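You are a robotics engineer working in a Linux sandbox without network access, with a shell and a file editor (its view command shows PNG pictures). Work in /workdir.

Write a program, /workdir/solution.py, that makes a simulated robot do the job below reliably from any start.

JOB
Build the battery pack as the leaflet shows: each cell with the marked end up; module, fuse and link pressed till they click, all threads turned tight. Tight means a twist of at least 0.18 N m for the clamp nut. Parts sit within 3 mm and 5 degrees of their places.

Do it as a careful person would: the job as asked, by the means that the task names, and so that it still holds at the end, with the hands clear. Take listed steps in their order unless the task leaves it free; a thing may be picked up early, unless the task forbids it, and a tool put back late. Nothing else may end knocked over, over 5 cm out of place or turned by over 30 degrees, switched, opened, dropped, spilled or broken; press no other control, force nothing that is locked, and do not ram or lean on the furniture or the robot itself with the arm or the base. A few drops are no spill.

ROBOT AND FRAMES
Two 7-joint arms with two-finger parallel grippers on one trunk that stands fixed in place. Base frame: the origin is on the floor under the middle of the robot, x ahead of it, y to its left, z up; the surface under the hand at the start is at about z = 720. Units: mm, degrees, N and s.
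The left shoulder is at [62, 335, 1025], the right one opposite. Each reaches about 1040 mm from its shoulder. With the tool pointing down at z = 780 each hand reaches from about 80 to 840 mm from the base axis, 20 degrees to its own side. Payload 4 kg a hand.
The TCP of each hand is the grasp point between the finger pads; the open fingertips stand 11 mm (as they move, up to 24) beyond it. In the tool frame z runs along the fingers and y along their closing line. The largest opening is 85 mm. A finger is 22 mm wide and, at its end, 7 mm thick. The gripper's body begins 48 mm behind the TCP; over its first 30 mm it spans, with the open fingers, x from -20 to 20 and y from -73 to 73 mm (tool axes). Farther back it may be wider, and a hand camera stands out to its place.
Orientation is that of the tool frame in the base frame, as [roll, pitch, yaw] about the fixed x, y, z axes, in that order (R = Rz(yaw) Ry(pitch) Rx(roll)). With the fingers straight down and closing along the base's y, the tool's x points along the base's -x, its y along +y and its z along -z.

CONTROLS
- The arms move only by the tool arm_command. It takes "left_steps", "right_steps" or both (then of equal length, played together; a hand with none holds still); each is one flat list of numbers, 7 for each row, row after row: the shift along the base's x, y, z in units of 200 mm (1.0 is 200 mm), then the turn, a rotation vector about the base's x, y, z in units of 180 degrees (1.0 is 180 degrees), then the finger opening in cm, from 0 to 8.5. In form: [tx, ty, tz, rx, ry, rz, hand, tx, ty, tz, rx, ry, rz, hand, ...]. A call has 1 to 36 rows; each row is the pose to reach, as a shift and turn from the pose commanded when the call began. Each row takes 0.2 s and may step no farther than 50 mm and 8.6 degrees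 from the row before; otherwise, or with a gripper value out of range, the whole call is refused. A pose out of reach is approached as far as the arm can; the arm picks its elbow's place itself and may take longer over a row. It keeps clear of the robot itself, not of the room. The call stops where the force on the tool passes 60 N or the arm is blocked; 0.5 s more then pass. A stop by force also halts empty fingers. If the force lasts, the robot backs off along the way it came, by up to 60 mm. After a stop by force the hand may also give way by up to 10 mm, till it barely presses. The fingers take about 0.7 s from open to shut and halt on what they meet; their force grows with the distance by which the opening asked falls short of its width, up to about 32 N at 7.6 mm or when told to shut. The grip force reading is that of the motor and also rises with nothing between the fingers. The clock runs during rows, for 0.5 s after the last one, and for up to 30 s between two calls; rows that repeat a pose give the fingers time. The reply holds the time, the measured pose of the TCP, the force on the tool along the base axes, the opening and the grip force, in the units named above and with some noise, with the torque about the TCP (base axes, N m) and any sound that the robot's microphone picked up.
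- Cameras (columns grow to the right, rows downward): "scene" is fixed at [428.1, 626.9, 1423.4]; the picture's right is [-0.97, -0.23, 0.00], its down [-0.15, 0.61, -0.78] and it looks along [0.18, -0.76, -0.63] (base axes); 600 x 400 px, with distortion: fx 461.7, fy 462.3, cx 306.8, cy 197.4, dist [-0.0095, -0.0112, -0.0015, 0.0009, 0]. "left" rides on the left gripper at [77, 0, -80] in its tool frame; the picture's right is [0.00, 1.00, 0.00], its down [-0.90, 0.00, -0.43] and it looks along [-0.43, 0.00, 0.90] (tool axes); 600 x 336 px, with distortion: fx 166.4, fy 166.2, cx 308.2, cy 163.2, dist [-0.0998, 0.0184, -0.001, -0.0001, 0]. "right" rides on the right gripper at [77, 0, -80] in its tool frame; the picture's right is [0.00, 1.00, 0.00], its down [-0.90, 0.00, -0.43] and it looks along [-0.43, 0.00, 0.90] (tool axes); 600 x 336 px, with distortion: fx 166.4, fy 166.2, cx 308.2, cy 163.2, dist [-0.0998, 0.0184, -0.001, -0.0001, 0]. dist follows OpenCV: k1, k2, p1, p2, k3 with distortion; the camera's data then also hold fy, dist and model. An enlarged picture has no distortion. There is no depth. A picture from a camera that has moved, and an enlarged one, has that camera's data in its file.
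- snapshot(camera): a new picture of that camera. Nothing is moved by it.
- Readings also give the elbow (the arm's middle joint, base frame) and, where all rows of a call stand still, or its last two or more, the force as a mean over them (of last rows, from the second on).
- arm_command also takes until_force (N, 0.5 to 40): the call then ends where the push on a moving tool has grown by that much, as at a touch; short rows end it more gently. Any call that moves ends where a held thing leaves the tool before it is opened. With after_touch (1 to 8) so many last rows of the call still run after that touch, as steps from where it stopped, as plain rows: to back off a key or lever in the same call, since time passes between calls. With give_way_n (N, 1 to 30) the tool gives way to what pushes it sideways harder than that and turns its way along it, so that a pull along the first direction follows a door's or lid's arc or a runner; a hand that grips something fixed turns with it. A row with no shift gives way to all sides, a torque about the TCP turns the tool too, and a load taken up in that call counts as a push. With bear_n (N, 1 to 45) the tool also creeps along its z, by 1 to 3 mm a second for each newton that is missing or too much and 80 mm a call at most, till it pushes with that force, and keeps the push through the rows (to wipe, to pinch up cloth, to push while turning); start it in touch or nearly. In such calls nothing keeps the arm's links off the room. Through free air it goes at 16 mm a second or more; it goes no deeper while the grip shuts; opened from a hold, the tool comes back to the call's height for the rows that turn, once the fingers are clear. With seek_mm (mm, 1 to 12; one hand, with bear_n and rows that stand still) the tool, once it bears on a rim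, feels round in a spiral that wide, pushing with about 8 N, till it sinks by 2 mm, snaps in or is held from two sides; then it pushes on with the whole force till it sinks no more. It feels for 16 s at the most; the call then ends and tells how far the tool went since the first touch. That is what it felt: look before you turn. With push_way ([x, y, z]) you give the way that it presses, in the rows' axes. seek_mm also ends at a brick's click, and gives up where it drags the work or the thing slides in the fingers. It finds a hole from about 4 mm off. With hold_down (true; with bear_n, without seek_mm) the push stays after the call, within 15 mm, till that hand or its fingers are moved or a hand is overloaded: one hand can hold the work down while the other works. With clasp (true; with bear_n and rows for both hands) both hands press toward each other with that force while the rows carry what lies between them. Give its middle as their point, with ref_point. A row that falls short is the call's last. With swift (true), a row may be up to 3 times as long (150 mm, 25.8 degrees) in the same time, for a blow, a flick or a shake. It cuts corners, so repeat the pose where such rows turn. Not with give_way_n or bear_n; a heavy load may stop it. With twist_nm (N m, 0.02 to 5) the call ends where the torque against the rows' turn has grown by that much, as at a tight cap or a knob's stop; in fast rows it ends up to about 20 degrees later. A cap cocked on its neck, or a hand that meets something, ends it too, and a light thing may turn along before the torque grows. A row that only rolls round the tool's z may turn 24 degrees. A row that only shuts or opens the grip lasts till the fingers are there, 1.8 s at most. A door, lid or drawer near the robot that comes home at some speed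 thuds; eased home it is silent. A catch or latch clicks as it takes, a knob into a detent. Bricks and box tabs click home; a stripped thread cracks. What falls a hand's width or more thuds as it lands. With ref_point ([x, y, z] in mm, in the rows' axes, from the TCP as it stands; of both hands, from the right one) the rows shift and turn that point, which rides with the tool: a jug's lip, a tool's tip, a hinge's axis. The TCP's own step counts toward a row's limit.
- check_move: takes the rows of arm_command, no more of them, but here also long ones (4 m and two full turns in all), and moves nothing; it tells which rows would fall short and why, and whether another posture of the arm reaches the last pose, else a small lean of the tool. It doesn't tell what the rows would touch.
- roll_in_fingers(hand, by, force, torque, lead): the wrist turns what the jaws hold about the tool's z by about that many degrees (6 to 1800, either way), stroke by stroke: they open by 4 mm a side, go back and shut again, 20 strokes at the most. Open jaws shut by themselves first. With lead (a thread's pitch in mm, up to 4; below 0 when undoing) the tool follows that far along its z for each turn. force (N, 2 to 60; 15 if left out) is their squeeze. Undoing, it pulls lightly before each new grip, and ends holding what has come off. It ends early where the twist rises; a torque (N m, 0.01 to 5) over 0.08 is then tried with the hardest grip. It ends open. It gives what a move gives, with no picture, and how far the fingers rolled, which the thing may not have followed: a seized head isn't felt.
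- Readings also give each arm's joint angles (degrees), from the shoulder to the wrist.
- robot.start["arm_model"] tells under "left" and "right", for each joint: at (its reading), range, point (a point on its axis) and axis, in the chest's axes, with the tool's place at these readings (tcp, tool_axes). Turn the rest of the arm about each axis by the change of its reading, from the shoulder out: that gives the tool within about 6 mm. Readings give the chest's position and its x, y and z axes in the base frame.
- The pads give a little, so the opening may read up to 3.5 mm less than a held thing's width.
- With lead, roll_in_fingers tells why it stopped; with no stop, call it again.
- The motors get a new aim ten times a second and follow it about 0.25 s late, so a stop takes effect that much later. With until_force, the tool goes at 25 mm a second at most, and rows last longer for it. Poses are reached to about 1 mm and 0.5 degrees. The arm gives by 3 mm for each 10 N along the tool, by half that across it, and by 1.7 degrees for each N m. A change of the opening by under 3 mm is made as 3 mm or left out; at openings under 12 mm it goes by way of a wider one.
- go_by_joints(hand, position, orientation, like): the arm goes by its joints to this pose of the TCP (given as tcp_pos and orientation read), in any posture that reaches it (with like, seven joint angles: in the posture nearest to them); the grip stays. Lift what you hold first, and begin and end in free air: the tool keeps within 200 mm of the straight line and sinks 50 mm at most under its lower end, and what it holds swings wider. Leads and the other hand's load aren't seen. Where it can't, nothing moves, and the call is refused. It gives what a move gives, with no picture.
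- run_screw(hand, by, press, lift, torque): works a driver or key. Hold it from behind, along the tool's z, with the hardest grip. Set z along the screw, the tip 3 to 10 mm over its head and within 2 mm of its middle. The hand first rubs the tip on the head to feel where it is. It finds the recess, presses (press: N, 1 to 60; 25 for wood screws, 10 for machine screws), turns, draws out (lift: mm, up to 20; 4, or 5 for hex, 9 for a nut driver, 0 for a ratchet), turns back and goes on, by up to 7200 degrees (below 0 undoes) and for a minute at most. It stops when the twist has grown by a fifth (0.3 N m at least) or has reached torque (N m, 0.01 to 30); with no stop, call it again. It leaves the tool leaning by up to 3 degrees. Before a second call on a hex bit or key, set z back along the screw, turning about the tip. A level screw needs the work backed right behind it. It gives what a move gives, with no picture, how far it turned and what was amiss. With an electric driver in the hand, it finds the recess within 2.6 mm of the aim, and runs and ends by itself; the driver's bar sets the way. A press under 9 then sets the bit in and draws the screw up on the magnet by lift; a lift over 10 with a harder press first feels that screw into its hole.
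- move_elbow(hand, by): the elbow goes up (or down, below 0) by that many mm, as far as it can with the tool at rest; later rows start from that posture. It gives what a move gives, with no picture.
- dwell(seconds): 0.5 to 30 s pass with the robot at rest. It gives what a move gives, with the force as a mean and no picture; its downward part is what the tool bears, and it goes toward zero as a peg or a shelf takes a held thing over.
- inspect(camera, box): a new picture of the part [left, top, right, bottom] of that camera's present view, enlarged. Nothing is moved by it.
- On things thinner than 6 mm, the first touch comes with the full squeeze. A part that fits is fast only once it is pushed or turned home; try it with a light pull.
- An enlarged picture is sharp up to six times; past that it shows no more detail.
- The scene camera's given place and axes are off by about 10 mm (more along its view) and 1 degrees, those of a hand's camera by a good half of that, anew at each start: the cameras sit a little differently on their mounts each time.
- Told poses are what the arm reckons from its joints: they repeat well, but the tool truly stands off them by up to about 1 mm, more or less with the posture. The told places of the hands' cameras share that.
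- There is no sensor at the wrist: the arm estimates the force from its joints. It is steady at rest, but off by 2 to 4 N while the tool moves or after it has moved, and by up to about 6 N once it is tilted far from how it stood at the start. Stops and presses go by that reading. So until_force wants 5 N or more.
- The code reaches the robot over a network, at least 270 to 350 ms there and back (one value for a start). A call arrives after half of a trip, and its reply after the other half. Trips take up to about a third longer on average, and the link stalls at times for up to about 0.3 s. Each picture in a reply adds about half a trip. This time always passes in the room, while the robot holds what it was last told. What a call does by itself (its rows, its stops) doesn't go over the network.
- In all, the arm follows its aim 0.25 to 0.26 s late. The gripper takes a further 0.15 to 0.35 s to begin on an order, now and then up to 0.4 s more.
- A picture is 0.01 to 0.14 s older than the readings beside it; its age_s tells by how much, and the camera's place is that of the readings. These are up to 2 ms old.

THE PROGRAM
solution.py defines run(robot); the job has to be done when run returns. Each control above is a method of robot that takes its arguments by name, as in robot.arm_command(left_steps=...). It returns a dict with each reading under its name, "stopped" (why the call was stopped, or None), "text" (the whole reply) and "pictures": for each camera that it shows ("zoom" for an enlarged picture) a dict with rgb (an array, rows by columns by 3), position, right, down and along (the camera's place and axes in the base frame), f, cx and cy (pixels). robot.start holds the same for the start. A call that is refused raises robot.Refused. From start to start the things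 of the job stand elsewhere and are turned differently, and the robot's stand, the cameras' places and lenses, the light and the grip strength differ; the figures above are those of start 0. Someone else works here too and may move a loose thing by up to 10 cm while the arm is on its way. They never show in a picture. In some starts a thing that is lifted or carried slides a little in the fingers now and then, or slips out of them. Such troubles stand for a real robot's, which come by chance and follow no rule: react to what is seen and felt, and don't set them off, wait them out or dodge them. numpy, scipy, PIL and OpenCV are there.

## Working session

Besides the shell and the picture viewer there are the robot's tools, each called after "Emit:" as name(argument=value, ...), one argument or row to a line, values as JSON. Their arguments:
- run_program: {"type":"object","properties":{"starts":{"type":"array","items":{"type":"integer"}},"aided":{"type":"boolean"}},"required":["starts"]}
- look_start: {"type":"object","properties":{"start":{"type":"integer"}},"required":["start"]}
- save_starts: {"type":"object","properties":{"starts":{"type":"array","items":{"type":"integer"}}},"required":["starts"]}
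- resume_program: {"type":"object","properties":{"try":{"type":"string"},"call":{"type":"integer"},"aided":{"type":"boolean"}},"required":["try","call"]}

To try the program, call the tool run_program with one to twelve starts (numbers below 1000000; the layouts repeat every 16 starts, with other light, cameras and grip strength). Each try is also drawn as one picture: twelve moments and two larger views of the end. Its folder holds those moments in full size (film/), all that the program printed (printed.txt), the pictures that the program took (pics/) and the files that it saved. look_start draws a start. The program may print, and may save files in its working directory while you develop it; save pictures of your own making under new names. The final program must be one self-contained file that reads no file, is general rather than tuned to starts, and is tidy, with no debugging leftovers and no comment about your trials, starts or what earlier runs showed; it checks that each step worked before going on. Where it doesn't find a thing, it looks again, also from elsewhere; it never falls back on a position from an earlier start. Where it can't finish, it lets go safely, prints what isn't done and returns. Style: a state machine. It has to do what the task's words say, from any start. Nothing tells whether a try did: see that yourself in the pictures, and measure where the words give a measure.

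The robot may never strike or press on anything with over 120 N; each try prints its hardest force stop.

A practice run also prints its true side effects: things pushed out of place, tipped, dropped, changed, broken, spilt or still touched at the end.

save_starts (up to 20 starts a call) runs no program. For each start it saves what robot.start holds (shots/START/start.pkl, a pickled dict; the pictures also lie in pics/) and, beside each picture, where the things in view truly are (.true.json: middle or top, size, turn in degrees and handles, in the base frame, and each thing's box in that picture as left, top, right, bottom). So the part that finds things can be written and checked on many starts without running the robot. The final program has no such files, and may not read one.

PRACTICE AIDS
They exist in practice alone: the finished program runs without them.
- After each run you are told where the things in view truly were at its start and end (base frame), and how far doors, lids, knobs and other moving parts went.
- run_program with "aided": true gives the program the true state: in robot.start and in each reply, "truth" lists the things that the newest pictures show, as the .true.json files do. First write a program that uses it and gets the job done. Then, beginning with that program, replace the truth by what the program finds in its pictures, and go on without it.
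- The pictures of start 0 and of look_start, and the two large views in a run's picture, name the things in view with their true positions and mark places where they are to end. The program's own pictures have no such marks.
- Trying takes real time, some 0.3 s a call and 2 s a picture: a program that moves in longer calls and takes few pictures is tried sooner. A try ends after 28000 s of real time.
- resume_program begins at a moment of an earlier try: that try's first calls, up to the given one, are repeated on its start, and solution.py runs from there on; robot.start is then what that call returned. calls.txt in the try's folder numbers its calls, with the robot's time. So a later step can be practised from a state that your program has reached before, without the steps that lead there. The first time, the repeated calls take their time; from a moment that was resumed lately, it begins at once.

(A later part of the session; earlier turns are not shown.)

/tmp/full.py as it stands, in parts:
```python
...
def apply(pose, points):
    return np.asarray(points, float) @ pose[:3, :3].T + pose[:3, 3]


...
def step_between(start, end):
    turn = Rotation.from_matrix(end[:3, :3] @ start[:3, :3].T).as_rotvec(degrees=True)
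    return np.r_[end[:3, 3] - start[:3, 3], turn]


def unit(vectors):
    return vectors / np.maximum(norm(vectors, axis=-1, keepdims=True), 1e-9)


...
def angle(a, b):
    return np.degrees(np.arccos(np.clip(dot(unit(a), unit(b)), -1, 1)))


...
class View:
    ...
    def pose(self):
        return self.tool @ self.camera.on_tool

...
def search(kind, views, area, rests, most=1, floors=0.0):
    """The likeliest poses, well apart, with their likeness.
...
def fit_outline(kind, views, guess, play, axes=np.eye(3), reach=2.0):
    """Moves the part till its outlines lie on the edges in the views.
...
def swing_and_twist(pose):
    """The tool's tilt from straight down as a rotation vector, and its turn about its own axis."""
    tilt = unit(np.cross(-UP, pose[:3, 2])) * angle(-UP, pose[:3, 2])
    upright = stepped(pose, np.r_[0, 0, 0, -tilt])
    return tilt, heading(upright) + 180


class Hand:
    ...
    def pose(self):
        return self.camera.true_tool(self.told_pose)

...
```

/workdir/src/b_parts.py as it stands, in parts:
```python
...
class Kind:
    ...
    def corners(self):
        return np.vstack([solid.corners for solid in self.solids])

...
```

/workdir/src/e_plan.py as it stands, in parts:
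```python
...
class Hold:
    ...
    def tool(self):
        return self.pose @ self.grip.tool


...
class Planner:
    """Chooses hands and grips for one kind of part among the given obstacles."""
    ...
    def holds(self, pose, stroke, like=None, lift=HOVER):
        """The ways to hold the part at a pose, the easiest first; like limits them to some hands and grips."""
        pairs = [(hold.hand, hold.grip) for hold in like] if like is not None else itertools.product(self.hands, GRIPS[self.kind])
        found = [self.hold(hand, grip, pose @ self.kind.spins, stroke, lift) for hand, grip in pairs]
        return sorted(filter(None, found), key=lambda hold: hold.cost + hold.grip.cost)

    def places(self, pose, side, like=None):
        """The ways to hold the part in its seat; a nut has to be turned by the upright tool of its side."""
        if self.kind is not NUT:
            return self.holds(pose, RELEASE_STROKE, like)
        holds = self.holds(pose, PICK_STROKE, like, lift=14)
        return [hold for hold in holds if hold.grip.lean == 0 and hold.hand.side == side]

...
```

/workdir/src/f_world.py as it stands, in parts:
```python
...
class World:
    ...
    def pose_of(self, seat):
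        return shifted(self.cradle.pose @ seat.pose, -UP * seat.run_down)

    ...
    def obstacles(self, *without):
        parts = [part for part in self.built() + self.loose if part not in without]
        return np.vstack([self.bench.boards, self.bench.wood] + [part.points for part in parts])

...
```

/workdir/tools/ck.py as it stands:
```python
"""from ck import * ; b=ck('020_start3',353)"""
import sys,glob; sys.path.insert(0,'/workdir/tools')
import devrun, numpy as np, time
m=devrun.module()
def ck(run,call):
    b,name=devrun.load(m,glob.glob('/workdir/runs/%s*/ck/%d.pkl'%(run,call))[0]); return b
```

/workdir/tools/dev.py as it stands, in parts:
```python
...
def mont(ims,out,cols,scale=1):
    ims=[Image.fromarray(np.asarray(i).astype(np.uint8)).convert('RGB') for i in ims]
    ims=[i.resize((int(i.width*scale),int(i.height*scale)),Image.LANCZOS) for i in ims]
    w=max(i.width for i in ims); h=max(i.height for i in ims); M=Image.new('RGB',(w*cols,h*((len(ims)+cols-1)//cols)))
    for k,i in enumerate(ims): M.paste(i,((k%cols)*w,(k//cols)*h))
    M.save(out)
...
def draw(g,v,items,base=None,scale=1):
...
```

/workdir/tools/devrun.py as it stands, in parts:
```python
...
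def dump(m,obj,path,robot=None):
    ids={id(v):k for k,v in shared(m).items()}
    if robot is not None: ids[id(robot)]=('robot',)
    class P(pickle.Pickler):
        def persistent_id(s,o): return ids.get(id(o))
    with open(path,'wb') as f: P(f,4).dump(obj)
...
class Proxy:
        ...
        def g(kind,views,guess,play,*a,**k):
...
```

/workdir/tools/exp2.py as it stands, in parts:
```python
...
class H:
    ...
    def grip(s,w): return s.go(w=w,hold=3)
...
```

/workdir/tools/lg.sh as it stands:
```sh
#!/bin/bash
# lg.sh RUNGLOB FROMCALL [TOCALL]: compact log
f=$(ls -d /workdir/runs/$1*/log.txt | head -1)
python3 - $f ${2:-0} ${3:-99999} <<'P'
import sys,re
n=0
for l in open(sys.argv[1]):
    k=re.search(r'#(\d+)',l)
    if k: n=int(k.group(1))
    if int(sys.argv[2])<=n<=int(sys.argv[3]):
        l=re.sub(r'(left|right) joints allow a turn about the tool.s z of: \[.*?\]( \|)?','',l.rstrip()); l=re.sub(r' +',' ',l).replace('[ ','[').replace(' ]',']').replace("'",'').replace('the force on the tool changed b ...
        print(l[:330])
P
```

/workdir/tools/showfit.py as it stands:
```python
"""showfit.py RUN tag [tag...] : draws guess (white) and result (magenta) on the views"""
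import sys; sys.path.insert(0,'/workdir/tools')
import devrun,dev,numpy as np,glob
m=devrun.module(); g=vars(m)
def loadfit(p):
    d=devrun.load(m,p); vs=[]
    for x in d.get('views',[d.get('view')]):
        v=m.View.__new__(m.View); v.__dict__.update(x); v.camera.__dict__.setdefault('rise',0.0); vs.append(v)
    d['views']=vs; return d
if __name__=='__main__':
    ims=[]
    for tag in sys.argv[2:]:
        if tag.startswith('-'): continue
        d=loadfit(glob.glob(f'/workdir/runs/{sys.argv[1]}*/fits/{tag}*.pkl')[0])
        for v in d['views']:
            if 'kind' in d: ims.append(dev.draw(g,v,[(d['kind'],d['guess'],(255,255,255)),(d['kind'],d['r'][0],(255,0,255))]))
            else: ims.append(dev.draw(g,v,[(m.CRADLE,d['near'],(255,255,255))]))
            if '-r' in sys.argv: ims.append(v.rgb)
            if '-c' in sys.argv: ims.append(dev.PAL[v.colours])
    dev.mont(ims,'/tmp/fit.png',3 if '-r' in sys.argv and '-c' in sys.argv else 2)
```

```bash
cd /workdir; tools/lg.sh 048_start465 626 662; tools/lg.sh 048_start465 739 753 | grep -v "^ #.* p\[" ; python3 tools/showfit.py 048_start465 646_o 650_o 656_o 745_p -r
```

```text
CHOOSE #626 t1632
FETCH #626 t1632 guard module>guard module [602.85 -299.87 728.5] r+30/-143:0.1 r+30/2:0.4
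 #628 t1638 r p[589. -301.8 814.2] w33.7 F[1 0 -1] e[0.2 0.1 -0.1]
 fit 629_p24 confirm guard module step [0.56 0.04 -0. 0. -0. 0.1] [0.84 0.95] err [0.23 1.03 -0.18] tilt 35.0/35
 #630 t1640 r p[589.8 -301.6 798.5] w33.7 F[0 1 0] e[0.4 0.3 -0.8]
 #631 t1643 r {uf8} p[589.4 -302.3 754.4] w33.7 F[1 -1 -1] e[0. -0.4 0.1]
 #632 t1644 r p[589.4 -302.3 754.9] w24.0 F[1 -1 -1] e[0. -0.4 0.6]
 #633 t1646 r p[589.4 -302. 814.8] w24.0 F[1 0 -2] e[0. -0.1 0.5]
INSERT #633 t1646
 #635 t1653 r p[632.2 15. 869.] w24.0 F[1 1 0] e[-0.3 -0. 0.1]
 label (16, array([0.25, -0.22, -0.12, 0.07]))
 fit 637_o39 check_hold guard module step [0.94 -0.01 0.85 0. -0.01 0.] [0.93] err [-4.63 0.73 1.87] tilt 0.1/3
 #639 t1656 r p[633.4 14.6 870.3] w24.0 F[0 2 -1] e[0.4 -0.2 0.2]
 #640 t1658 r p[632.7 14.7 826.1] w24.0 F[1 1 1] e[-0.3 -0.1 0.]
 #641 t1661 r {uf8} p[633.1 14.5 780.8] w24.0 F[1 0 -1] e[0.1 -0.3 0.] S[0. -0.2 9.7]0.1deg,y-0.1
 #642 t1663 r {uf8} p[633. 14.5 779.9] w24.0 F[1 0 -1] e[-0. -0.3 10.8] S[-0.1 -0.2 8.8]0.1deg,y-0.1 STOP5: TOUCH
WORK_IN #642 t1663
 #643 t1668 r {rock: 8} p[634.3 15.4 780.1] w24.0 F[-1 0 8] e[1.3 0.6 0.2] S[1.4 0.5 9.]0.2deg,y0.1
 #644 t1684 r {bear_n: 9, seek_mm: 2.5} p[635.2 26.6 777.8] w24.0 F[1 0 4] e[2.2 11.8 2.7] S[3.3 11.6 6.8]0.5deg,y-1.8 the right tool went since the first touch: [0.8, 11.1, -2.2]
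 #645 t1689 r {rock: 8} p[635.5 26.8 777.7] w24.0 F[1 -1 8] e[0.3 0.2 2.6] S[1.3 2.5 6.7]0.6deg,y-0.9
 #646 t1690 r p[634.5 26.2 777.7] w24.0 F[3 2 2] e[-1. -0.6 -0.] S[0.4 1.9 6.7]0.8deg,y-1.7
PRESS #646 t1690
 #647 t1694 r {bear_n: 12} p[634.2 25.9 777.6] w24.0 F[3 1 12] e[-1.8 -1. -0.2] S[0.1 1.7 6.6]0.9deg,y-1.7
 #648 t1697 r {bear_n: 17} p[634.3 25.8 777.6] w24.0 F[3 0 18] e[1.6 1.2 9.6] S[0. 1.7 6.6]0.7deg,y-1.7
 #649 t1700 r {bear_n: 22} p[633.9 25.9 777.4] w24.0 F[4 0 22] e[2.9 2.2 14.] S[-0.4 1.6 6.4]0.4deg,y-1.6
 #650 t1704 r {bear_n: 27} p[633. 25.9 776.5] w24.0 F[2 1 28] e[3.1 3. 16.4] S[-1.4 1.7 5.5]0.2deg,y-1.6
 #651 t1707 r {bear_n: 32} p[632.3 25.9 775.5] w24.0 F[3 2 34] e[4.3 4.2 20.6] S[-1.9 1.8 4.5]0.7deg,y-1.5
 #652 t1709 r p[631. 25.2 775.1] w24.0 F[2 2 3] e[-1.3 -0.7 -0.4] S[-2.9 1.2 4.2]1.1deg,y-2.1
 fit 653_o40 check_hold guard module step [-2.58 0.04 -1.49 -0. 0.03 0.] [0.9] err [-2.85 0.68 -0.3] tilt 1.0/10
RELEASE #653 t1709
 #654 t1712 r p[630.7 24.8 775.1] w29.9 F[1 1 0] e[-1.6 -1.1 -0.4]
 #655 t1714 r p[630.3 23.8 832.6] w29.9 F[1 -1 -1] e[-2. -2.1 -2.9]
 fit 656_o41 stands_at guard module step [0. 0. 0. 0. 0. 0.] [0.] err [28.08 1.24 18.57] tilt 1.1/172
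CHECK_SEAT #656 t1714
 #658 t1720 r p[399.2 -520.2 1018.6] w29.9 F[1 0 -2] e[-0.6 0.4 -0.7]
 #660 t1725 l p[631.5 34. 867.9] w85.2 F[-1 0 -1] e[0. -0. 0.2]
CHOOSE #739 t1842
EXAMINE #739 t1842
 fit 747_p25 confirm guard module step [-0.34 0.08 1.04 -0.52 1.14 0.03] [0.5 0.62] err [-1.04 1.08 2.94] tilt 8.7/172
CHOOSE #747 t1866
FETCH #747 t1866 guard module>guard module [608.02 32.08 732.54] l+15/-177:0.2 l+15/2:0.2
 fit 750_p26 confirm guard module step [-0.13 0.66 -0. 0. 0. 0.33] [0.14 0.48] err [-1.17 1.74 2.94] tilt 8.7/172Traceback (most recent call last):
  File "/workdir/tools/showfit.py", line 14, in <module>
    d=loadfit(glob.glob(f'/workdir/runs/{sys.argv[1]}*/fits/{tag}*.pkl')[0])
              ~~~~~~~~~~~~~~~~~~~~~~~~~~~~~~~~~~~~~~~~~~~~~~~~~~~~~~~~~~^^^
IndexError: list index out of range
```

```bash
cd /workdir; tools/lg.sh 048_start469 763 804
```

```text
 #763 t1906 r p[544.1 47.2 806.8] w38.2 F[1 1 -2] e[-0.4 0.5 0.4]
CHOOSE #763 t1906
FETCH #763 t1906 fuse>fuse [543. 43.44 724.5] l-55/60:0.1 l-55/-3:1.5
 #765 t1911 r p[399.5 -520.2 1019.] w38.2 F[0 0 2] e[-0.2 0. -0.2]
 #767 t1917 l p[550.5 52.3 804.] w37.4 F[-1 -2 1] e[0.3 -0.5 -0.4]
 fit 768_p26 confirm fuse step [-0.97 2.13 0. -0. 0. -0.03] [0.97 0.85] err [-1.75 -0.23 0.5] tilt 90.0/90
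 #769 t1918 l p[549.3 55.1 789.8] w37.4 F[-1 0 0] e[0.1 0.2 0.4]
 #770 t1921 l {uf8} p[549.2 55.3 744.1] w37.4 F[0 0 1] e[-0. 0.4 -0.3]
 #771 t1923 l p[549.2 55.4 744.5] w28.9 F[0 0 2] e[-0. 0.5 0.1]
 #772 t1925 l p[549.2 55. 804.7] w28.9 F[0 -2 -2] e[-0. 0.1 0.3]
INSERT #772 t1925
 #774 t1930 l p[588.4 -97.5 864.7] w28.9 F[0 -1 3] e[0. 0.1 -0.]
 label (14, array([-0.51, 0.64, 0.38, 0.1]))
 fit 776_o46 check_hold fuse step [-1.01 0. -0.79 -0. -0. 0.] [0.83] err [-3.3 1.69 1.29] tilt 0.2/0
 fit 776_o47 check_hold fuse step [-4.23 0. 2.57 0. 0.02 -0.] [0.91] err [1.25 1.4 0.36] tilt 0.2/0
 fit 776_o48 check_hold fuse step [-3.98 0.01 2.21 0. 1.9 -0.] [0.93] err [0.66 1.44 0.52] tilt 2.1/0
 #778 t1933 l p[588.1 -96.7 863.6] w28.9 F[0 -1 0] e[0.6 0.3 0.1]
 #779 t1935 l p[587. -97. 820.5] w28.9 F[0 -1 0] e[-0.5 -0. 0.1]
 #780 t1938 l {uf8} p[587.9 -97.2 778.5] w28.9 F[-1 -1 2] e[0.4 -0.2 -0.6] S[0.4 -0.2 13.1]0.2deg,y-0.1
 #781 t1940 l {uf8} p[588.1 -97.4 777.6] w28.9 F[-1 0 3] e[0.6 -0.4 14.2] S[0.7 -0.4 12.4]0.5deg,y0.0 STOP6: TOUCH
WORK_IN #781 t1940
 #782 t1944 l {rock: 8} p[589.3 -98.3 777.4] w28.9 F[0 0 8] e[1.8 -1.3 -0.2] S[2. -1.2 12.3]0.9deg,y0.3
 #783 t1949 l {bear_n: 9, seek_mm: 2.5} p[591.9 -95.6 767.3] w28.9 F[0 -1 1] e[4.4 1.4 -5.1] S[4.1 1.6 1.6]1.1deg,y0.1 the left tool went since the first touch: [2.5, 2.8, -9.9] | STOP2: it sank and bears again, or is held from two sides
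 #784 t1950 l {bear_n: 9} p[591.8 -95.7 767.1] w28.9 F[-3 2 9] e[-0.1 -0.1 -0.2] S[0.6 0.2 1.5]0.8deg,y0.2
 #785 t1952 l p[591.7 -95.8 767.1] w28.9 F[-1 -1 2] e[-0.1 -0.1 0.] S[0.5 0.1 1.5]0.8deg,y0.2
PRESS #785 t1952
 #786 t1955 l {bear_n: 12} p[590.9 -95.7 767.] w28.9 F[-1 0 13] e[-0.5 0.2 0.1] S[0. 0.1 1.9]1.0deg,y0.1
 #787 t1958 l {bear_n: 18} p[590.9 -95.7 766.9] w28.9 F[0 1 21] e[2.8 -2.5 10.] S[-0. 0.1 1.8]0.8deg,y0.0
 #788 t1960 l p[590.8 -95.7 767.1] w28.9 F[0 0 2] e[-0.1 -0. 0.2] S[-0.1 0.1 1.9]0.7deg,y0.1
 fit 789_o49 check_hold fuse step [-0.2 0. -0.14 -0. -0. 0.] [0.81] err [-3.53 1.52 1.28] tilt 0.7/2
 fit 789_o50 check_hold fuse step [-1.73 -0. 1.46 -0. 0.01 0.] [0.81] err [-1.36 1.39 0.87] tilt 0.7/2
 fit 789_o51 check_hold fuse step [-1.72 -0. 1.39 -0. 1.03 0.] [0.81] err [-1.5 1.39 0.92] tilt 0.5/2
RELEASE #789 t1960
 #790 t1962 l p[590.7 -95.7 766.9] w35.5 F[0 0 0] e[-0.2 -0. 0.]
 #791 t1964 l p[590.9 -95.5 826.7] w35.5 F[-1 -1 0] e[0. 0.2 -0.2]
 fit 792_o52 stands_at fuse step [1.73 -1.83 1.26 1.43 0.13 0.12] [0.5] err [-13.41 0.88 10.25] tilt 1.2/50
CHECK_SEAT #792 t1964
 #794 t1970 l p[400.6 518.4 1018.8] w35.5 F[-1 -1 0] e[0.2 -0. -0.3]
 #796 t1975 r p[600.6 -91.7 866.9] w85.0 F[0 0 0] e[-0. -0.1 -0.3]
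 #799 t1982 r p[555.1 -132. 867.2] w85.0 F[1 0 -1] e[0. 0.3 -0.1]
 fit 800_o53 stands_at fuse step [-2.25 -0.92 -0.65 -3.24 -0.17 2.74] [0.17] err [-17.36 1.24 8.19] tilt 3.2/50
 fit 800_o54 check_seat fuse step [17.68 -2.38 -5.69 3.57 29.46 1.68] [0.75] err [-0.18 0.39 3.86] tilt 29.7/50
CHOOSE #800 t1982
FETCH #800 t1982 fuse>fuse [628.55 -97.9 750.69] r+62/177:1.1 r+62/176:1.6
 #802 t1987 r p[619.5 -97.9 830.9] w38.2 F[-1 -2 0] e[-0.2 0.1 -0.]
 fit 803_p27 confirm fuse step [0. 0. 0. 156.5 -3.11 -88.87] [0. 0.] err [5.28 -0.19 13.51] tilt 150.3/50
PRINT Setback in fetch: the fuse is not where it was
 truth [(cradle, [635, -87, 765], 0), (cell, [653, -124, 764], 180), (cell, [650, -172, 764], 180), (cell, [651, -148, 764], 0), (cell, [656, -76, 764], 180), (cell, [657, -52, 764], 0), (cell, [659, -29, 764], 180), (cell, [660, -5, 764], 0), (cell, [654, -100, 764], 0), (clamp, [655, -89, 793], 0), (strip, [655, -89, 805], 0),
RECOVER #803 t1987
 #804 t1988 l p[400.7 518.2 1018.9] w35.5 F[-1 0 0] e[0.1 -0.2 0.1]
```

```bash
cd /workdir; for r in runs/042_* runs/048_*; do awk -v r=${r:5} '/^FETCH/{what=$4" "$5} /^WORK_IN/{w=1;n=0} w&&/rock|seek/{match($0,/S\[[^]]*\]/); s=s" "($0~/seek/?"SEEK":"rock") substr($0,RSTART,RLENGTH); if($0~/seek/){k=1; if($0~/sank/) s=s"sank"}} /^(PRESS|RELEASE|SCREW_ON|PRINT)/&&w{if(k)print r,what,s,$1; w=0;k=0;s=""}' $r/log.txt; done | tr -s ' ' | cut -c1-200; cat tools/holds.py | head -30
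```

```text
042_start450 cell>cell 5 rockS[ 2.1 -0.8 23.6] SEEKS[-3.6 -3.4 -0.4]sank RELEASE
042_start450 cell>cell 7 rockS[ 1.4 -0.6 23.9] SEEKS[-3.2 -3.4 -0.2]sank RELEASE
042_start450 contact strip>contact rockS[ 1.2 -1. 11.6] SEEKS[-1. -3.1 0.4]sank RELEASE
042_start451 cell>cell 3 rockS[ 1.9 -0.8 24.5] SEEKS[-1.9 3.4 0.3]sank RELEASE
042_start451 contact strip>contact rockS[0.9 0.7 5.9] SEEKS[-0.7 -8.3 4.2] rockS[-0.6 -2. 4. ] PRINT
042_start451 contact strip>contact rockS[ 1.5 0.3 13.1] SEEKS[-2. 1.8 -1.4]sank RELEASE
042_start451 link>link [509.23 rockS[ 1.3 -1.3 9.4] SEEKS[-2.1 1.4 1.5]sank PRESS
042_start452 cell>cell 1 rockS[ 1.2 -0.7 24.4] SEEKS[ 4.6 3.2 23.3] rockS[ 2.2 -1.3 23.2] PRINT
042_start452 cell>cell 1 rockS[ 1.3 -0.7 22.3] SEEKS[-1.4 5.2 -2. ]sank RELEASE
042_start453 link>link [547. rockS[ 2. -1.8 9.4] SEEKS[-0.8 0.7 1.5]sank PRESS
042_start457 cell>cell 3 rockS[ 1.9 -0.9 24.4] SEEKS[-0.5 3.4 0.4]sank RELEASE
042_start457 cell>cell 5 rockS[ 2.5 -1. 24.4] SEEKS[-1.4 2.9 -0.1]sank RELEASE
042_start457 cell>cell 4 rockS[ 2.1 -1. 24.1] SEEKS[-0.5 3.3 0.3]sank RELEASE
042_start457 fuse>fuse [ rockS[ 1.8 1.2 12.6] SEEKS[-1.8 0.4 7. ]sank rockS[-0. 0.1 5.6] PRESS
042_start460 cell>cell 7 rockS[ 1.6 -1.7 24. ] SEEKS[ 1.7 4.2 -0.1]sank RELEASE
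042_start460 nut>left nut rockS[ 1.5 -0.8 2.6] SEEKS[ 2.6 1.9 -0.7] SCREW_ON
042_start460 fuse>fuse [ rockS[ 1.1 1. 11.6] SEEKS[ 1.7 -1.1 4.5]sank rockS[0. 0.3 2.5] PRESS
042_start462 cell>cell 3 rockS[ 1.7 -0.5 25.5] SEEKS[-3.4 1.4 1.2]sank RELEASE
042_start462 cell>cell 5 rockS[ 1.2 -1.4 24.2] SEEKS[-3.4 1.6 0.4]sank RELEASE
042_start462 cell>cell 7 rockS[ 1. -0.6 24.1] SEEKS[-2.9 0.8 0.4]sank RELEASE
042_start462 contact strip>contact rockS[ 0.9 -0.4 9.9] SEEKS[-2.2 0.3 -1.1]sank RELEASE
042_start462 fuse>fuse [ rockS[ 2.3 1.4 12.5] SEEKS[-1.7 0.5 5.6]sank rockS[-0. -0.3 2.9] PRESS
042_start463 cell>cell 3 rockS[ 1.8 -0.7 24.2] SEEKS[-0.9 5.2 -0. ]sank RELEASE
042_start463 cell>cell 5 rockS[ 1.7 -0.8 24.9] SEEKS[-0.1 4.6 1. ]sank RELEASE
042_start463 cell>cell 7 rockS[ 1.8 -0.6 23.8] SEEKS[-1.4 4.4 -0.2]sank RELEASE
042_start463 nut>left nut rockS[ 2.1 -1. 3.9] SEEKS[-1. 0.8 0.5] SCREW_ON
048_start464 cell>cell 3 rockS[ 2. -0.8 23.7] SEEKS[-1.3 3.9 -0.3]sank RELEASE
048_start464 nut>left nut rockS[0.9 0.1 3.2] SEEKS[-0.2 2.6 0.4] SCREW_ON
048_start464 fuse>fuse [543. rockS[ 1.2 -1.2 10.4] SEEKS[1.6 0.1 3.6]sank rockS[0.3 0.1 1.8] PRESS
048_start465 cell>cell 3 rockS[ 2. -0.8 23.8] SEEKS[-2.1 -3.1 -0.3]sank RELEASE
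048_start465 clamp>clamp [585.11 rockS[ 1.6 0.7 13.9] SEEKS[-1.6 -1.3 0. ]sank RELEASE
048_start465 guard module>guard rockS[1.4 0.5 9. ] SEEKS[ 3.3 11.6 6.8] rockS[1.3 2.5 6.7] PRESS
048_start466 clamp>clamp [649.81 rockS[0.3 0.7 5.8] SEEKS[-2.4 -0.3 -1. ]sank RELEASE
048_start466 contact strip>contact rockS[ 1.5 -0.7 11.3] SEEKS[-2.8 0.6 -0. ]sank RELEASE
048_start466 link>link [ rockS[ 1.4 -1.4 9.6] SEEKS[-1.7 1.8 1.7]sank PRESS
048_start467 nut>left nut rockS[ 1. -0.9 2.6] SEEKS[-1.5 -1.2 -0.1] SCREW_ON
048_start467 link>link [537.69 rockS[ 0.9 -1. 8.7] SEEKS[2.1 0.4 1. ]sank PRESS
048_start468 link>link [ rockS[ 2.1 -1.8 9. ] SEEKS[-1.1 1. 1.4]sank PRESS
048_start469 nut>left nut rockS[ 1. -0.8 2.6] SEEKS[ 1.2 -1.4 -1. ] SCREW_ON
048_start469 guard module>guard rockS[0.7 0.6 7.2] SEEKS[-0.1 -1. 6.1] rockS[ 0.3 -0.2 5.8] PRESS
048_start469 fuse>fuse [543. rockS[ 2. -1.2 12.3] SEEKS[4.1 1.6 1.6]sank PRESS
048_start470 cell>cell 1 rockS[ 0.9 -0.7 24.5] SEEKS[-1.7 0.7 0.9]sank RELEASE
048_start470 cell>cell 3 rockS[ 1.8 -0.5 24.1] SEEKS[-2.8 2.9 -0.1]sank RELEASE
048_start470 cell>cell 5 rockS[ 1.7 -0.4 23.7] SEEKS[-2.6 2.6 -0.3]sank RELEASE
048_start470 guard module>guard rockS[ 1.9 -0.4 7.3] SEEKS[-2.1 0.6 5.5] rockS[-0.3 -0.1 5.4] PRESS
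048_start470 link>link [ rockS[1.4 1.3 8.2] SEEKS[-2.7 -1.4 0.5]sank PRESS
048_start471 cell>cell 3 rockS[ 1.9 -0.5 24.2] SEEKS[-1.9 3.8 -0. ]sank RELEASE
048_start471 cell>cell 5 rockS[ 1.9 -0.3 25.1] SEEKS[-2. 4.1 0.9]sank RELEASE
048_start471 cell>cell 7 rockS[ 2.1 -1.2 24.8] SEEKS[-1.7 3.9 0.8]sank RELEASE
048_start471 cell>cell 2 rockS[ 1.7 -1. 24.7] SEEKS[ 0.4 4. 10.8]sank rockS[-0.5 -1.5 -0.1] RELEASE
048_start471 contact strip>contact rockS[ 0.8 -0.7 12.3] SEEKS[-1. 4.2 0.9]sank RELEASE
048_start471 fuse>fuse [ rockS[ 1.4 0.7 12.5] SEEKS[-0.4 1.6 6.3]sank rockS[-0.3 0.3 4.5] PRESS
048_start472 cell>cell 5 rockS[ 1.7 -0.1 23.5] SEEKS[ 3.2 1.5 -0.2]sank RELEASE
048_start472 cell>cell 7 rockS[ 2. -0.5 22.1] SEEKS[ 2.8 1.2 -1.9]sank RELEASE
048_start477 cell>cell 3 rockS[ 1.6 -0.1 23.6] SEEKS[-2.8 -2.1 -0.7]sank RELEASE
048_start477 cell>cell 5 rockS[ 1.2 -0.5 24.4] SEEKS[-3.4 -2.5 0.2]sank RELEASE
048_start477 cell>cell 7 rockS[ 2.2 -0.2 24.4] SEEKS[-4.4 -1.5 0.1]sank RELEASE
048_start477 cell>cell 2 rockS[ 1.7 0. 24.4] SEEKS[-3. 1.2 0.4]sank RELEASE
048_start477 clamp>clamp [613.9 rockS[ 1.3 -0.4 12.4] SEEKS[-3. 0.4 -1.5]sank RELEASE
048_start477 guard module>guard rockS[ 2.1 -0.8 8.1] SEEKS[-0.8 -2.2 4.9] rockS[ 0.4 -0.1 4.2] PRESS
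048_start478 cell>cell 3 rockS[ 2.1 -0.6 24.1] SEEKS[-1.2 4. 0.2]sank RELEASE
048_start478 cell>cell 5 rockS[ 1.8 -0.6 23.7] SEEKS[-1.3 3.9 -0.4]sank RELEASE
048_start478 cell>cell 7 rockS[ 1.7 -0.9 23.3] SEEKS[-1.5 3.7 -0.4]sank RELEASE
048_start478 cell>cell 2 rockS[ 1.6 -0.7 24.1] SEEKS[-3.3 2.1 0.2]sank RELEASE
048_start478 cell>cell 4 rockS[ 1.6 -0.9 24. ] SEEKS[-2.8 0.9 0.3]sank RELEASE
048_start478 contact strip>contact rockS[ 1.7 -0.7 10.9] SEEKS[-2.3 2.2 0. ]sank RELEASE
048_start478 nut>left nut rockS[ 1.1 -1.1 3.1] SEEKS[-3.1 -0.2 0.5] SCREW_ON
048_start478 link>link [ rockS[ 1.9 -1.1 9. ] SEEKS[-1. 2.1 1.3]sank PRESS
048_start479 cell>cell 3 rockS[ 1.4 -1.2 22.9] SEEKS[-2.1 3.3 -0.9]sank RELEASE
048_start479 cell>cell 5 rockS[ 1.6 -0.8 23.8] SEEKS[-0.6 4.4 -0.1]sank RELEASE
048_start479 cell>cell 7 rockS[ 1.5 -0.4 24.1] SEEKS[-0.3 3.6 0.2]sank RELEASE
048_start479 nut>right nut rockS[1.2 0.9 3.9] SEEKS[-1.3 2. 0.5] SCREW_ON
048_start479 guard module>guard rockS[1.9 1.2 9.8] SEEKS[2.5 6.8 8.4] rockS[0.8 2.7 8.4] PRINT
048_start479 guard module>guard rockS[1.7 1.6 8.8] SEEKS[5.7 3. 7. ] rockS[1.3 0.8 7. ] PRESS
048_start479 fuse>fuse [ rockS[ 1. 1.7 12.6] SEEKS[-1.6 -0.9 6.7]sank rockS[ 0.7 -0.3 4.6] PRESS
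import sys,re,glob,numpy as np
for f in sorted(glob.glob('/workdir/runs/%s_start*/log.txt'%sys.argv[1])):
    last='';out=[]
    for l in open(f):
        if l.startswith('FETCH'): last=' '.join(l.split()[-2:])
        m=re.search(r'fit (\S+) check_hold (.*) step \[(.*?)\] \[(.*?)\] (err \[(.*?)\])?',l)
        if m:
            st=np.array(m.group(3).split(),float); sh=float(m.group(4)); err=np.array((m.group(6) or '0 0 0').split(),float)
            if np.linalg.norm(st[:3])>float(sys.argv[2]) or sh<0.5 or np.linalg.norm(err)>2.8: out.append('   %s %s st%s sh%.2f err%s %s'%(m.group(1),m.group(2),st[[0,2,4]],sh,err,last))
    print(f.split('/')[-2]); print('\n'.join(out))
```

```bash
cd /workdir; cat > /tmp/a.py <<'E'
import sys,glob,os,re,pickle
sys.argv=['x']
from showfit import *
out=[]
for run in sorted(glob.glob('/workdir/runs/04[28]_*')):
    seen=set()
    for f in sorted(glob.glob(run+'/fits/*_o*.pkl'),key=lambda f:[int(x) for x in re.findall(r'\d+',os.path.basename(f))]):
        call=os.path.basename(f).split('_')[0]
        if call in seen: continue
        d=loadfit(f)
        if d['who']!='check_hold' or d['kind'].name not in ('guard module','fuse','link','nut'): continue
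        seen.add(call); v=d['views'][0]; k=d['kind']; g=d['guess']
        sight=m.unit((g[:3,3]-v.pose[:3,3])@v.tool[:3,:3]*[1,0,1]); cross=np.cross(sight,[0,1,0])
        row=[]
        for slide,turn,reach in ((0.5,0.15,2),(3.5,0.5,4)):
            p,sh=m.fit_outline(k,[v],g,[slide,0.1,slide,0.05,turn,0.05],v.tool[:3,:3],reach)
            st=m.step_between(g,p)[:3]@v.tool[:3,:3]
            c=m.apply(p,(k.corners.min(0)+k.corners.max(0))/2); e=(c-d['truth']['centre'])@v.tool[:3,:3]
            row+=[st@sight,st@cross,sh,e@sight,e@cross]
        out.append((k.name,run[-12:],os.path.basename(f)[:-4],m.angle(g[:3,2],m.UP),row))
pickle.dump(out,open('/tmp/holds.pkl','wb'))
for name in ('guard module','fuse','link','nut'):
    R=np.array([r[-1] for r in out if r[0]==name]); print(name,len(R),'median',np.median(R,0),'mad',1.48*np.median(abs(R-np.median(R,0)),0))
    for r in out:
        if r[0]==name and (name=='guard module' or np.hypot(*r[-1][5:7])>2.0): print('   ',r[1],r[2],'%.0f'%r[3],np.array(r[-1]).round(1))
E
tools/py /tmp/a.py
```

```text
guard module 27 median [ 0.03  0.38  0.97 -0.59 -0.16  0.18  0.39  0.96 -0.25 -0.14] mad [0.15 0.99 0.02 1.07 0.44 0.99 1.03 0.02 1.24 0.41]
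    042_start449 540_o37 0 [ 0.1 -0.8  1.   1.2  1.   0.6 -0.8  1.   1.7  0.9]
    042_start450 533_o36 0 [-0.1  0.7  1.   0.9 -0.1 -1.   0.7  1.   0.1 -0. ]
    042_start451 620_o36 0 [-0.1  0.4  1.   0.8  0.7 -0.5  0.4  0.9  0.4  0.7]
    042_start453 543_o37 0 [ 0.1  0.2  1.  -0.7 -0.1  0.3  0.2  1.  -0.5 -0.1]
    042_start457 545_o34 0 [-0.   0.4  1.   1.1 -0.2 -0.2  0.4  1.   0.9 -0.1]
    042_start460 534_o32 0 [-0.1 -0.3  1.   0.9  0.8  0.  -0.3  1.   1.   0.8]
    042_start460 550_o33 0 [-0.1 -0.7  1.  -0.9 -0.4 -0.5 -0.7  1.  -1.3 -0.4]
    042_start461 395_o29 0 [ 0.4 -0.4  1.  -2.5 -0.6  2.5 -0.5  1.  -0.4 -0.8]
    042_start461 648_o40 0 [-0.2 -0.5  1.  -0.3 -0.1 -0.8 -0.5  1.  -0.9 -0.1]
    042_start462 516_o37 0 [ 0.1 -0.1  1.  -0.6 -0.5  1.1 -0.2  1.   0.4 -0.6]
    042_start463 539_o40 0 [-0.1  0.5  1.  -1.3 -0.5 -1.1  0.6  1.  -2.3 -0.4]
    048_start464 623_o38 0 [ 0.1 -0.6  0.9  0.7 -0.1  2.1 -0.8  1.   2.7 -0.4]
    048_start465 637_o39 0 [ 0.2 -1.2  0.9 -4.9 -0.5  3.  -1.5  0.9 -2.2 -0.8]
    048_start465 653_o40 1 [ 0.1  3.   0.9 -2.4 -1.6 -0.5  3.2  0.9 -2.9 -1.4]
    048_start466 530_o40 0 [-0.2  0.6  1.  -0.2 -0.3 -1.9  0.8  0.9 -1.9 -0.2]
    048_start467 635_o32 0 [-0.1  0.5  1.  -0.7 -0.2 -0.7  0.5  1.  -1.4 -0.1]
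    048_start468 647_o45 0 [ 0.2  0.4  0.9  0.3 -0.4  1.1  0.4  1.   1.3 -0.4]
    048_start469 718_o39 0 [ 0.1 -0.   1.   0.5  0.2  0.5 -0.   1.   0.9  0.2]
    048_start469 734_o40 1 [ 0.   0.   0.   0.1 -0.1  0.   0.   0.   0.1 -0.1]
    048_start470 512_o27 0 [ 0.2  2.2  0.6 -1.1  0.5  0.2  2.5  0.6 -1.1  0.7]
    048_start470 663_o39 0 [ 0.1  1.2  0.7 -0.3 -0.7  0.3  1.2  0.7 -0.1 -0.6]
    048_start471 539_o40 0 [-0.1  0.6  1.  -0.7 -0.4 -0.5  0.7  1.  -1.1 -0.3]
    048_start477 409_o29 0 [ 0.1  2.   0.9 -0.9  0.4  0.8  2.1  0.9 -0.2  0.5]
    048_start477 552_o34 0 [ 0.3  1.6  0.9 -0.9 -0.3  1.2  1.6  0.9 -0.  -0.3]
    048_start478 606_o38 0 [ 0.  -0.4  1.   0.  -0.3  0.3 -0.5  1.   0.3 -0.4]
    048_start479 639_o40 0 [ 0.  -1.2  0.9 -2.   0.6  1.1 -1.3  1.  -0.9  0.5]
    048_start479 655_o41 0 [-0.   0.6  1.  -1.9  0.1 -0.3  0.6  0.9 -2.1  0.2]
fuse 39 median [ 0.07  0.08  0.94 -0.33  0.03  2.11  0.12  0.94  1.97  0.06] mad [0.08 0.4  0.1  0.7  0.69 2.31 0.47 0.05 1.52 0.57]
    042_start450 560_o38 90 [ 0.1  0.4  1.  -0.6 -0.7  3.8  0.8  1.   3.1 -0.4]
    042_start451 647_o38 0 [ 0.2 -1.6  1.   0.1  0.3  2.1 -1.7  0.9  2.1  0.2]
    042_start453 568_o39 90 [ 0.1  0.6  0.7 -0.5  0.2  6.   0.2  1.   5.4 -0.2]
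    042_start453 585_o41 0 [-0.1  2.1  0.7  0.1 -0.7  2.8  2.5  0.9  3.  -0.2]
    042_start457 570_o36 90 [ 0.2 -1.1  1.   0.9  0.4  3.8 -1.   1.   4.5  0.4]
    042_start457 585_o37 0 [ 0.1  0.1  1.  -0.5  0.   2.6  0.3  1.   2.   0.2]
    042_start460 576_o35 0 [ 0.  -1.9  1.  -0.3  0.3  0.3 -2.1  1.  -0.   0.1]
    042_start461 679_o42 90 [ 0.1 -0.9  0.9  0.2  0.2  2.  -0.9  0.9  2.   0.2]
    042_start462 549_o39 90 [ 0.2 -0.2  0.9 -1.  -0.8  4.2  0.1  0.9  3.  -0.5]
    042_start462 565_o40 0 [ 0.2 -0.4  0.8 -1.  -0.5  3.4 -0.3  0.9  2.2 -0.3]
    042_start463 577_o43 1 [ 0.   0.1  0.8 -1.1 -0.6 -2.2 -0.2  0.8 -3.3 -0.9]
    048_start464 646_o40 90 [-0.1 -1.8  0.7 -3.   0.9  6.  -2.6  1.   3.1  0.1]
    048_start464 663_o42 0 [ 0.  -0.5  0.4  0.9 -2.3  2.2  2.9  0.8  3.1  1.2]
    048_start466 555_o42 90 [ 0.1  0.2  0.9 -0.9 -0.8  4.   0.5  1.   3.  -0.5]
    048_start466 570_o43 0 [ 0.1  0.4  0.9 -0.2 -1.   2.2  0.5  0.9  1.8 -0.9]
    048_start468 672_o47 90 [ 0.1  0.4  1.  -0.3 -0.3  3.4  0.2  1.   3.  -0.5]
    048_start469 759_o44 90 [ 0.1 -0.2  0.8  0.1 -0.7  4.  -0.5  1.   4.  -1. ]
    048_start469 776_o46 0 [ 0.   1.3  0.8 -3.6  0.3  4.6  1.7  0.9  1.   0.7]
    048_start469 789_o49 1 [ 0.   0.2  0.8 -3.8  0.3  2.2  0.4  0.8 -1.6  0.5]
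    048_start477 582_o36 90 [ 0.   1.   0.7 -0.2 -0.8  4.6  1.5  0.9  4.4 -0.3]
    048_start477 597_o38 0 [ 0.1  0.8  1.  -0.6  0.1  2.7  0.9  1.   2.1  0.3]
    048_start478 637_o40 90 [ 0.1  0.3  1.  -0.4 -0.4  3.1  0.6  0.9  2.7 -0.2]
    048_start478 652_o41 0 [ 0.1 -0.6  0.7  0.2 -0.6  6.7 -0.1  0.7  6.7 -0.1]
link 38 median [-0.02  0.16  0.9   0.04 -0.11  0.3   0.22  0.9   0.78  0.05] mad [0.12 0.45 0.06 0.88 0.71 1.99 0.87 0.05 2.18 0.64]
    042_start449 616_o43 1 [-0.1  0.1  0.7 -0.3 -0.5 -2.6 -0.1  0.7 -2.8 -0.7]
    042_start451 700_o44 0 [-0.   2.3  0.9  1.1  0.4  0.6  2.5  0.9  1.8  0.6]
    042_start453 623_o45 90 [ 0.2  0.1  1.  -0.4  0.4  3.4 -0.   0.9  2.8  0.3]
    042_start453 640_o46 0 [-0.   2.1  0.9  0.2 -0.   0.3  2.3  0.9  0.5  0.1]
    042_start457 640_o41 0 [-0.   0.2  0.   0.8 -3.   0.1  3.4  0.9  1.   0.1]
    042_start462 596_o44 90 [ 0.1  0.3  0.9 -0.9 -0.6  3.8  0.7  0.9  2.8 -0.3]
    042_start462 614_o45 0 [-0.   2.3  0.7 -0.5  0.6  3.   2.7  0.8  2.6  1. ]
    042_start463 619_o48 0 [ 0.   0.   0.  -0.9 -3.3  0.3  3.6  0.9 -0.6  0.3]
    048_start464 702_o48 90 [ 0.1 -0.5  0.9  0.9  0.9  2.3 -0.7  1.   3.1  0.7]
    048_start464 719_o49 0 [-0.1  2.7  0.9  1.1 -0.3 -1.   3.   0.8  0.2 -0. ]
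    048_start467 711_o39 90 [ 0.2 -0.   0.9 -0.8 -0.5  3.4 -0.   0.7  2.3 -0.5]
    048_start467 729_o40 0 [-0.1  2.   0.9 -0.3 -0.7 -0.9  2.1  0.8 -1.1 -0.6]
    048_start468 710_o50 90 [0.2 0.3 0.9 0.4 0.3 2.7 0.2 0.9 2.8 0.2]
    048_start470 723_o45 0 [-0.1 -0.3  0.8 -1.8 -0.7 -2.  -0.4  1.  -3.7 -0.8]
    048_start471 594_o44 90 [ 0.2  0.5  1.  -0.4  0.3  2.2  0.5  0.9  1.6  0.3]
    048_start478 682_o45 90 [ 0.2 -0.1  0.9 -0.6 -0.6  3.   0.   0.9  2.2 -0.5]
    048_start478 700_o46 0 [-0.   0.   0.   1.  -2.9  1.   3.3  0.9  2.   0.4]
nut 60 median [ 0.03  0.08  0.82  0.26 -0.06  0.62  0.11  0.86  0.98  0.05] mad [0.04 0.82 0.1  1.09 0.69 0.88 1.04 0.05 0.82 0.46]
    042_start450 454_o32 0 [ 0.   1.7  0.6 -0.1  0.4  2.1  2.2  0.8  2.   0.9]
    042_start451 540_o32 0 [ 0.1  1.1  0.8 -2.1 -1.6  2.3  1.5  0.9  0.1 -1.2]
    042_start453 464_o33 0 [ 0.   1.2  0.7 -2.  -0.5  2.   1.6  0.8  0.  -0.1]
    042_start457 465_o30 0 [ 0.1  1.1  0.8 -1.3 -1.1  2.7  1.4  0.9  1.3 -0.7]
    042_start460 452_o28 0 [-0.1 -1.7  0.7  2.1  0.5 -1.2 -2.   0.8  1.   0.1]
    042_start461 560_o36 0 [-0.1 -1.9  0.6  2.4  1.2  0.  -2.4  0.8  2.5  0.8]
    042_start462 387_o29 0 [-0.1  1.7  0.8  1.5 -0.2 -0.5  2.   1.   1.   0.1]
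    042_start462 429_o33 0 [ 0.2  1.5  0.7 -2.2 -1.2  4.   1.9  0.8  1.7 -0.7]
    042_start463 458_o36 0 [ 0.   1.4  0.8 -0.2 -0.7  1.3  1.7  0.9  1.  -0.4]
    048_start464 540_o34 0 [-0.2 -1.5  0.4  1.   0.5 -1.4 -1.9  0.5 -0.2  0.1]
    048_start465 467_o35 0 [-0.2 -1.8  0.2  2.4  1.7 -0.  -2.6  0.5  2.6  0.9]
    048_start466 451_o36 0 [ 0.1  1.5  0.6 -2.1 -0.9  1.4  1.9  0.7 -0.8 -0.5]
    048_start471 458_o36 0 [ 0.1  1.3  0.5 -2.7 -1.5  2.3  1.6  0.5 -0.5 -1.2]
    048_start472 458_o31 0 [-0.2 -1.8  0.4  3.7  1.9 -2.7 -2.3  0.7  1.2  1.5]
    048_start478 519_o35 0 [ 0.1  1.5  0.7 -2.7 -1.9  1.9  1.8  0.9 -0.9 -1.5]
    048_start479 558_o36 0 [ 0.1  1.7  0.7 -2.9 -1.3  2.5  2.1  0.8 -0.5 -0.9]
```

```bash
cd /workdir; grep -h "^FETCH" runs/04[28]_*/log.txt | grep "fuse>fuse\|link>link\|module>guard" | awk '{print $4,$(NF-1),$NF}' | sed 's/>.* \([lr][+-]\)\(.* \)/ \1\2/' | sort | awk '{printf "%s | ",$0} END{print ""}' | fold -w 220
cat > /tmp/a.py <<'E'
from sv import *
import re
def desc(h): return '%s%+d/%d:%.1f'%(h.hand.name[0],h.grip.lean,(m.swing_and_twist(h.tool)[1]+180)%360-180,h.cost)
for run in sorted(glob.glob('/workdir/runs/048_*'))[:12]:
    for l in open(run+'/log.txt'):
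        if l.startswith('FETCH') and re.search('(fuse>fuse|link>link)',l):
            c=int(re.search(r'#(\d+)',l)[1])
            try: b=ck(run.split('/')[-1],c)
            except IndexError: continue
            w=b.world; seat=b.seat; parts=[p for p in w.loose if p.kind is seat.kind]
            pl=m.Planner(w.hands,seat.kind,w.obstacles(*parts)).places(w.pose_of(seat),0)
            print(run[-3:],seat.name,l.split()[-2:],[desc(h) for h in pl[:7]])
E
tools/py /tmp/a.py
```

```text
fuse l-55/60:0.1 l-55/-3:1.5 | fuse l-55/60:0.1 l-55/-3:1.6 | fuse l-55/60:0.1 l-55/-4:1.5 | fuse r+45/48:1.0 r+45/174:2.6 | fuse r+45/67:0.0 r+45/-178:3.5 | fuse r+45/68:0.4 r+45/-179:2.6 | fuse r+62/177:1.1 r+62/176:1.
6 | fuse r-45/-119:0.2 r-45/0:3.2 | fuse r-45/-52:0.3 r-45/-5:3.5 | fuse r-45/-52:0.3 r-45/-8:3.3 | fuse r-45/105:0.1 r-45/-8:2.5 | fuse r-45/106:0.1 r-45/0:3.0 | fuse r-55/-90:0.0 r-55/-1:1.6 | fuse r-55/-90:0.0 r-55/-1
:1.6 | fuse r-55/-90:0.0 r-55/0:1.6 | fuse r-55/-90:0.0 r-55/0:1.6 | fuse r-55/-90:0.0 r-55/1:1.6 | fuse r-55/-90:0.1 r-55/-7:1.6 | fuse r-55/120:0.1 r-55/-1:1.6 | fuse r-55/150:0.0 r-55/0:1.6 | guard l+0/-120:0.0 l+0/-1
79:0.3 | guard l+0/-90:0.1 l+0/-179:0.3 | guard l+15/-177:0.2 l+15/2:0.2 | guard l+15/2:0.1 l+15/2:0.2 | guard l+30/2:0.2 l+30/2:0.3 | guard l-15/2:0.3 l-15/-177:0.2 | guard l-15/2:1.0 l-15/-177:0.2 | guard l-30/-176:0.1
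 l-30/-177:0.3 | guard r+0/-169:0.1 r+0/175:0.4 | guard r+0/-169:0.1 r+0/176:0.4 | guard r+15/-177:0.4 r+15/2:0.2 | guard r+15/-6:0.2 r+15/-1:0.3 | guard r+15/-6:0.3 r+15/0:0.3 | guard r+15/-76:0.0 r+15/-5:0.2 | guard r+
15/-76:0.0 r+15/-8:0.2 | guard r+15/120:0.0 r+15/0:0.2 | guard r+15/120:0.0 r+15/1:0.4 | guard r+15/157:0.6 r+15/-7:0.4 | guard r+15/157:0.6 r+15/0:0.3 | guard r+15/92:0.0 r+15/-5:0.4 | guard r+30/-143:0.1 r+30/2:0.4 | g
uard r-15/-123:0.3 r-15/179:0.3 | guard r-15/-123:0.3 r-15/179:0.3 | guard r-15/-172:0.1 r-15/178:0.3 | guard r-15/117:0.0 r-15/172:0.3 | guard r-15/2:0.5 r-15/-177:0.2 | guard r-15/84:1.9 r-15/176:0.2 | guard r-15/86:0.
0 r-15/-177:0.2 | guard r-15/86:0.0 r-15/-178:0.2 | link l-55/-120:0.1 l-55/-5:1.7 | link l-55/60:0.1 l-55/-3:1.5 | link l-55/60:0.1 l-55/-4:1.5 | link l-55/60:0.1 l-55/-8:1.8 | link l-55/90:0.0 l-55/-1:1.4 | link l-55/9
0:0.0 l-55/0:1.4 | link l-55/90:0.1 l-55/-1:1.4 | link l-55/90:0.1 l-55/-7:1.4 | link l-55/90:0.1 l-55/0:1.4 | link l-55/90:0.3 l-55/-1:1.4 | link l-55/90:0.3 l-55/0:1.4 | link r-45/-65:0.1 r-45/0:2.6 | link r-55/-59:0.1
 r-55/1:2.0 | link r-55/-90:0.0 r-55/-11:1.4 | link r-55/-90:0.0 r-55/-5:1.4 | link r-55/116:0.0 r-55/0:1.5 | link r-55/116:0.0 r-55/1:1.5 | 
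464 fuse ['l-55/60:0.1', 'l-55/-3:1.6'] ['l+55/176:1.6', 'l-55/-3:1.6', 'l+62/176:1.4', 'l-62/-3:1.4', 'r+62/176:1.5', 'r-62/-3:1.5', 'r+55/176:1.8']
464 link ['l-55/60:0.1', 'l-55/-3:1.5'] ['l+55/176:1.5', 'l-55/-3:1.5', 'l-62/-3:1.6', 'l+62/176:1.6', 'r-62/-3:1.6', 'r+62/176:1.6', 'l+45/176:2.2']
466 fuse ['r-55/-90:0.0', 'r-55/0:1.6'] ['l+55/179:1.6', 'l-55/0:1.6', 'r+55/179:1.6', 'r-55/0:1.6', 'l-62/0:1.4', 'l+62/179:1.4', 'r-62/0:1.4']
466 link ['l-55/90:0.3', 'l-55/0:1.4'] ['l-55/0:1.4', 'l+55/179:1.4', 'l-62/0:1.4', 'l+62/179:1.4', 'r-55/0:1.7', 'r+55/179:1.7', 'r-62/0:1.5']
467 fuse ['r-45/-52:0.3', 'r-45/-5:3.5'] ['l+55/174:1.6', 'l-55/-5:1.6', 'l+62/174:1.4', 'l-62/-5:1.4', 'r+62/174:1.6', 'r-62/-5:1.6', 'r-55/-5:1.9']
467 link ['l-55/-120:0.1', 'l-55/-5:1.7'] ['l-55/-5:1.7', 'l+55/174:1.7', 'r-62/-5:1.7', 'r+62/174:1.7', 'l-62/-5:1.7', 'l+62/174:1.7', 'l+45/174:2.4']
468 fuse ['r-55/-90:0.0', 'r-55/-1:1.6'] ['r+55/178:1.6', 'r-55/-1:1.6', 'l+55/178:1.6', 'l-55/-1:1.6', 'r-62/-1:1.4', 'r+62/178:1.4', 'l-62/-1:1.5']
468 link ['l-55/90:0.1', 'l-55/-1:1.4'] ['l-55/-1:1.4', 'l+55/178:1.4', 'l-62/-1:1.4', 'l+62/178:1.4', 'r-55/-1:1.6', 'r+55/178:1.6', 'r-62/-1:1.5']
469 fuse ['l-55/60:0.1', 'l-55/-3:1.5'] ['l-55/-3:1.5', 'l+55/176:1.5', 'l+62/176:1.4', 'l-62/-3:1.4', 'r+62/176:1.6', 'r-62/-3:1.6', 'r-55/-3:1.9']
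469 fuse ['r+62/177:1.1', 'r+62/176:1.6'] ['l+55/176:1.5', 'l-55/-3:1.5', 'l-62/-3:1.4', 'l+62/176:1.4', 'r-62/-3:1.6', 'r+62/176:1.6', 'r+55/176:1.9']
470 guard module ['r+45/68:0.4', 'r+45/-179:2.6'] []
470 fuse ['r-45/-65:0.1', 'r-45/0:2.6'] []
471 guard module ['r+45/48:1.0', 'r+45/174:2.6'] []
471 link ['r-55/-90:0.0', 'r-55/-5:1.4'] ['l-55/-5:1.4', 'l+55/174:1.4', 'r-55/-5:1.4', 'r+55/174:1.4', 'l+62/174:1.4', 'l-62/-5:1.4', 'r+62/174:1.4']
477 fuse ['r-55/-90:0.0', 'r-55/0:1.6'] ['r+55/-179:1.6', 'r-55/0:1.6', 'r-62/0:1.4', 'r+62/-179:1.4', 'l-62/0:1.5', 'l+62/-179:1.5', 'l+55/-179:1.8']
477 fuse ['r-55/116:0.0', 'r-55/0:1.5'] []
478 fuse ['r-55/150:0.0', 'r-55/0:1.6'] ['r-55/0:1.6', 'r+55/179:1.6', 'l-55/0:1.6', 'l+55/179:1.6', 'r-62/0:1.4', 'r+62/179:1.4', 'l-62/0:1.4']
478 link ['l-55/90:0.0', 'l-55/0:1.4'] ['l-55/0:1.4', 'l+55/179:1.4', 'l-62/0:1.4', 'l+62/179:1.4', 'r-55/0:1.7', 'r+55/179:1.7', 'r-62/0:1.5']
479 guard module ['r-45/105:0.1', 'r-45/-8:2.5'] []
479 link ['r-55/-90:0.0', 'r-55/-11:1.4'] ['r-55/-11:1.4', 'r+55/168:1.4', 'l+55/168:1.6', 'l-55/-11:1.6', 'r-62/-11:1.4', 'r+62/168:1.4', 'l-62/-11:1.5']
```

```bash
cd /workdir; cat > /tmp/a.py <<'E'
import sys,glob
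sys.argv=['x']
from showfit import *
ims=[]
for r,t in [('048_start469','776_o46'),('048_start478','652_o41'),('042_start462','565_o40'),('048_start466','570_o43'),('042_start460','576_o35'),('048_start477','597_o38')]:
    d=loadfit(f'/workdir/runs/{r}/fits/{t}.pkl'); v=d['views'][0]; k=d['kind']
    p,sh=m.fit_outline(k,[v],d['guess'],[3.5,.1,3.5,.05,.5,.05],v.tool[:3,:3],4)
    im=dev.draw(g,v,[(k,d['r'][0],(255,255,255))]); ims.append(im)
dev.mont(ims,'/tmp/fit.png',2)
E
tools/py /tmp/a.py
```

```text
(no output)
```

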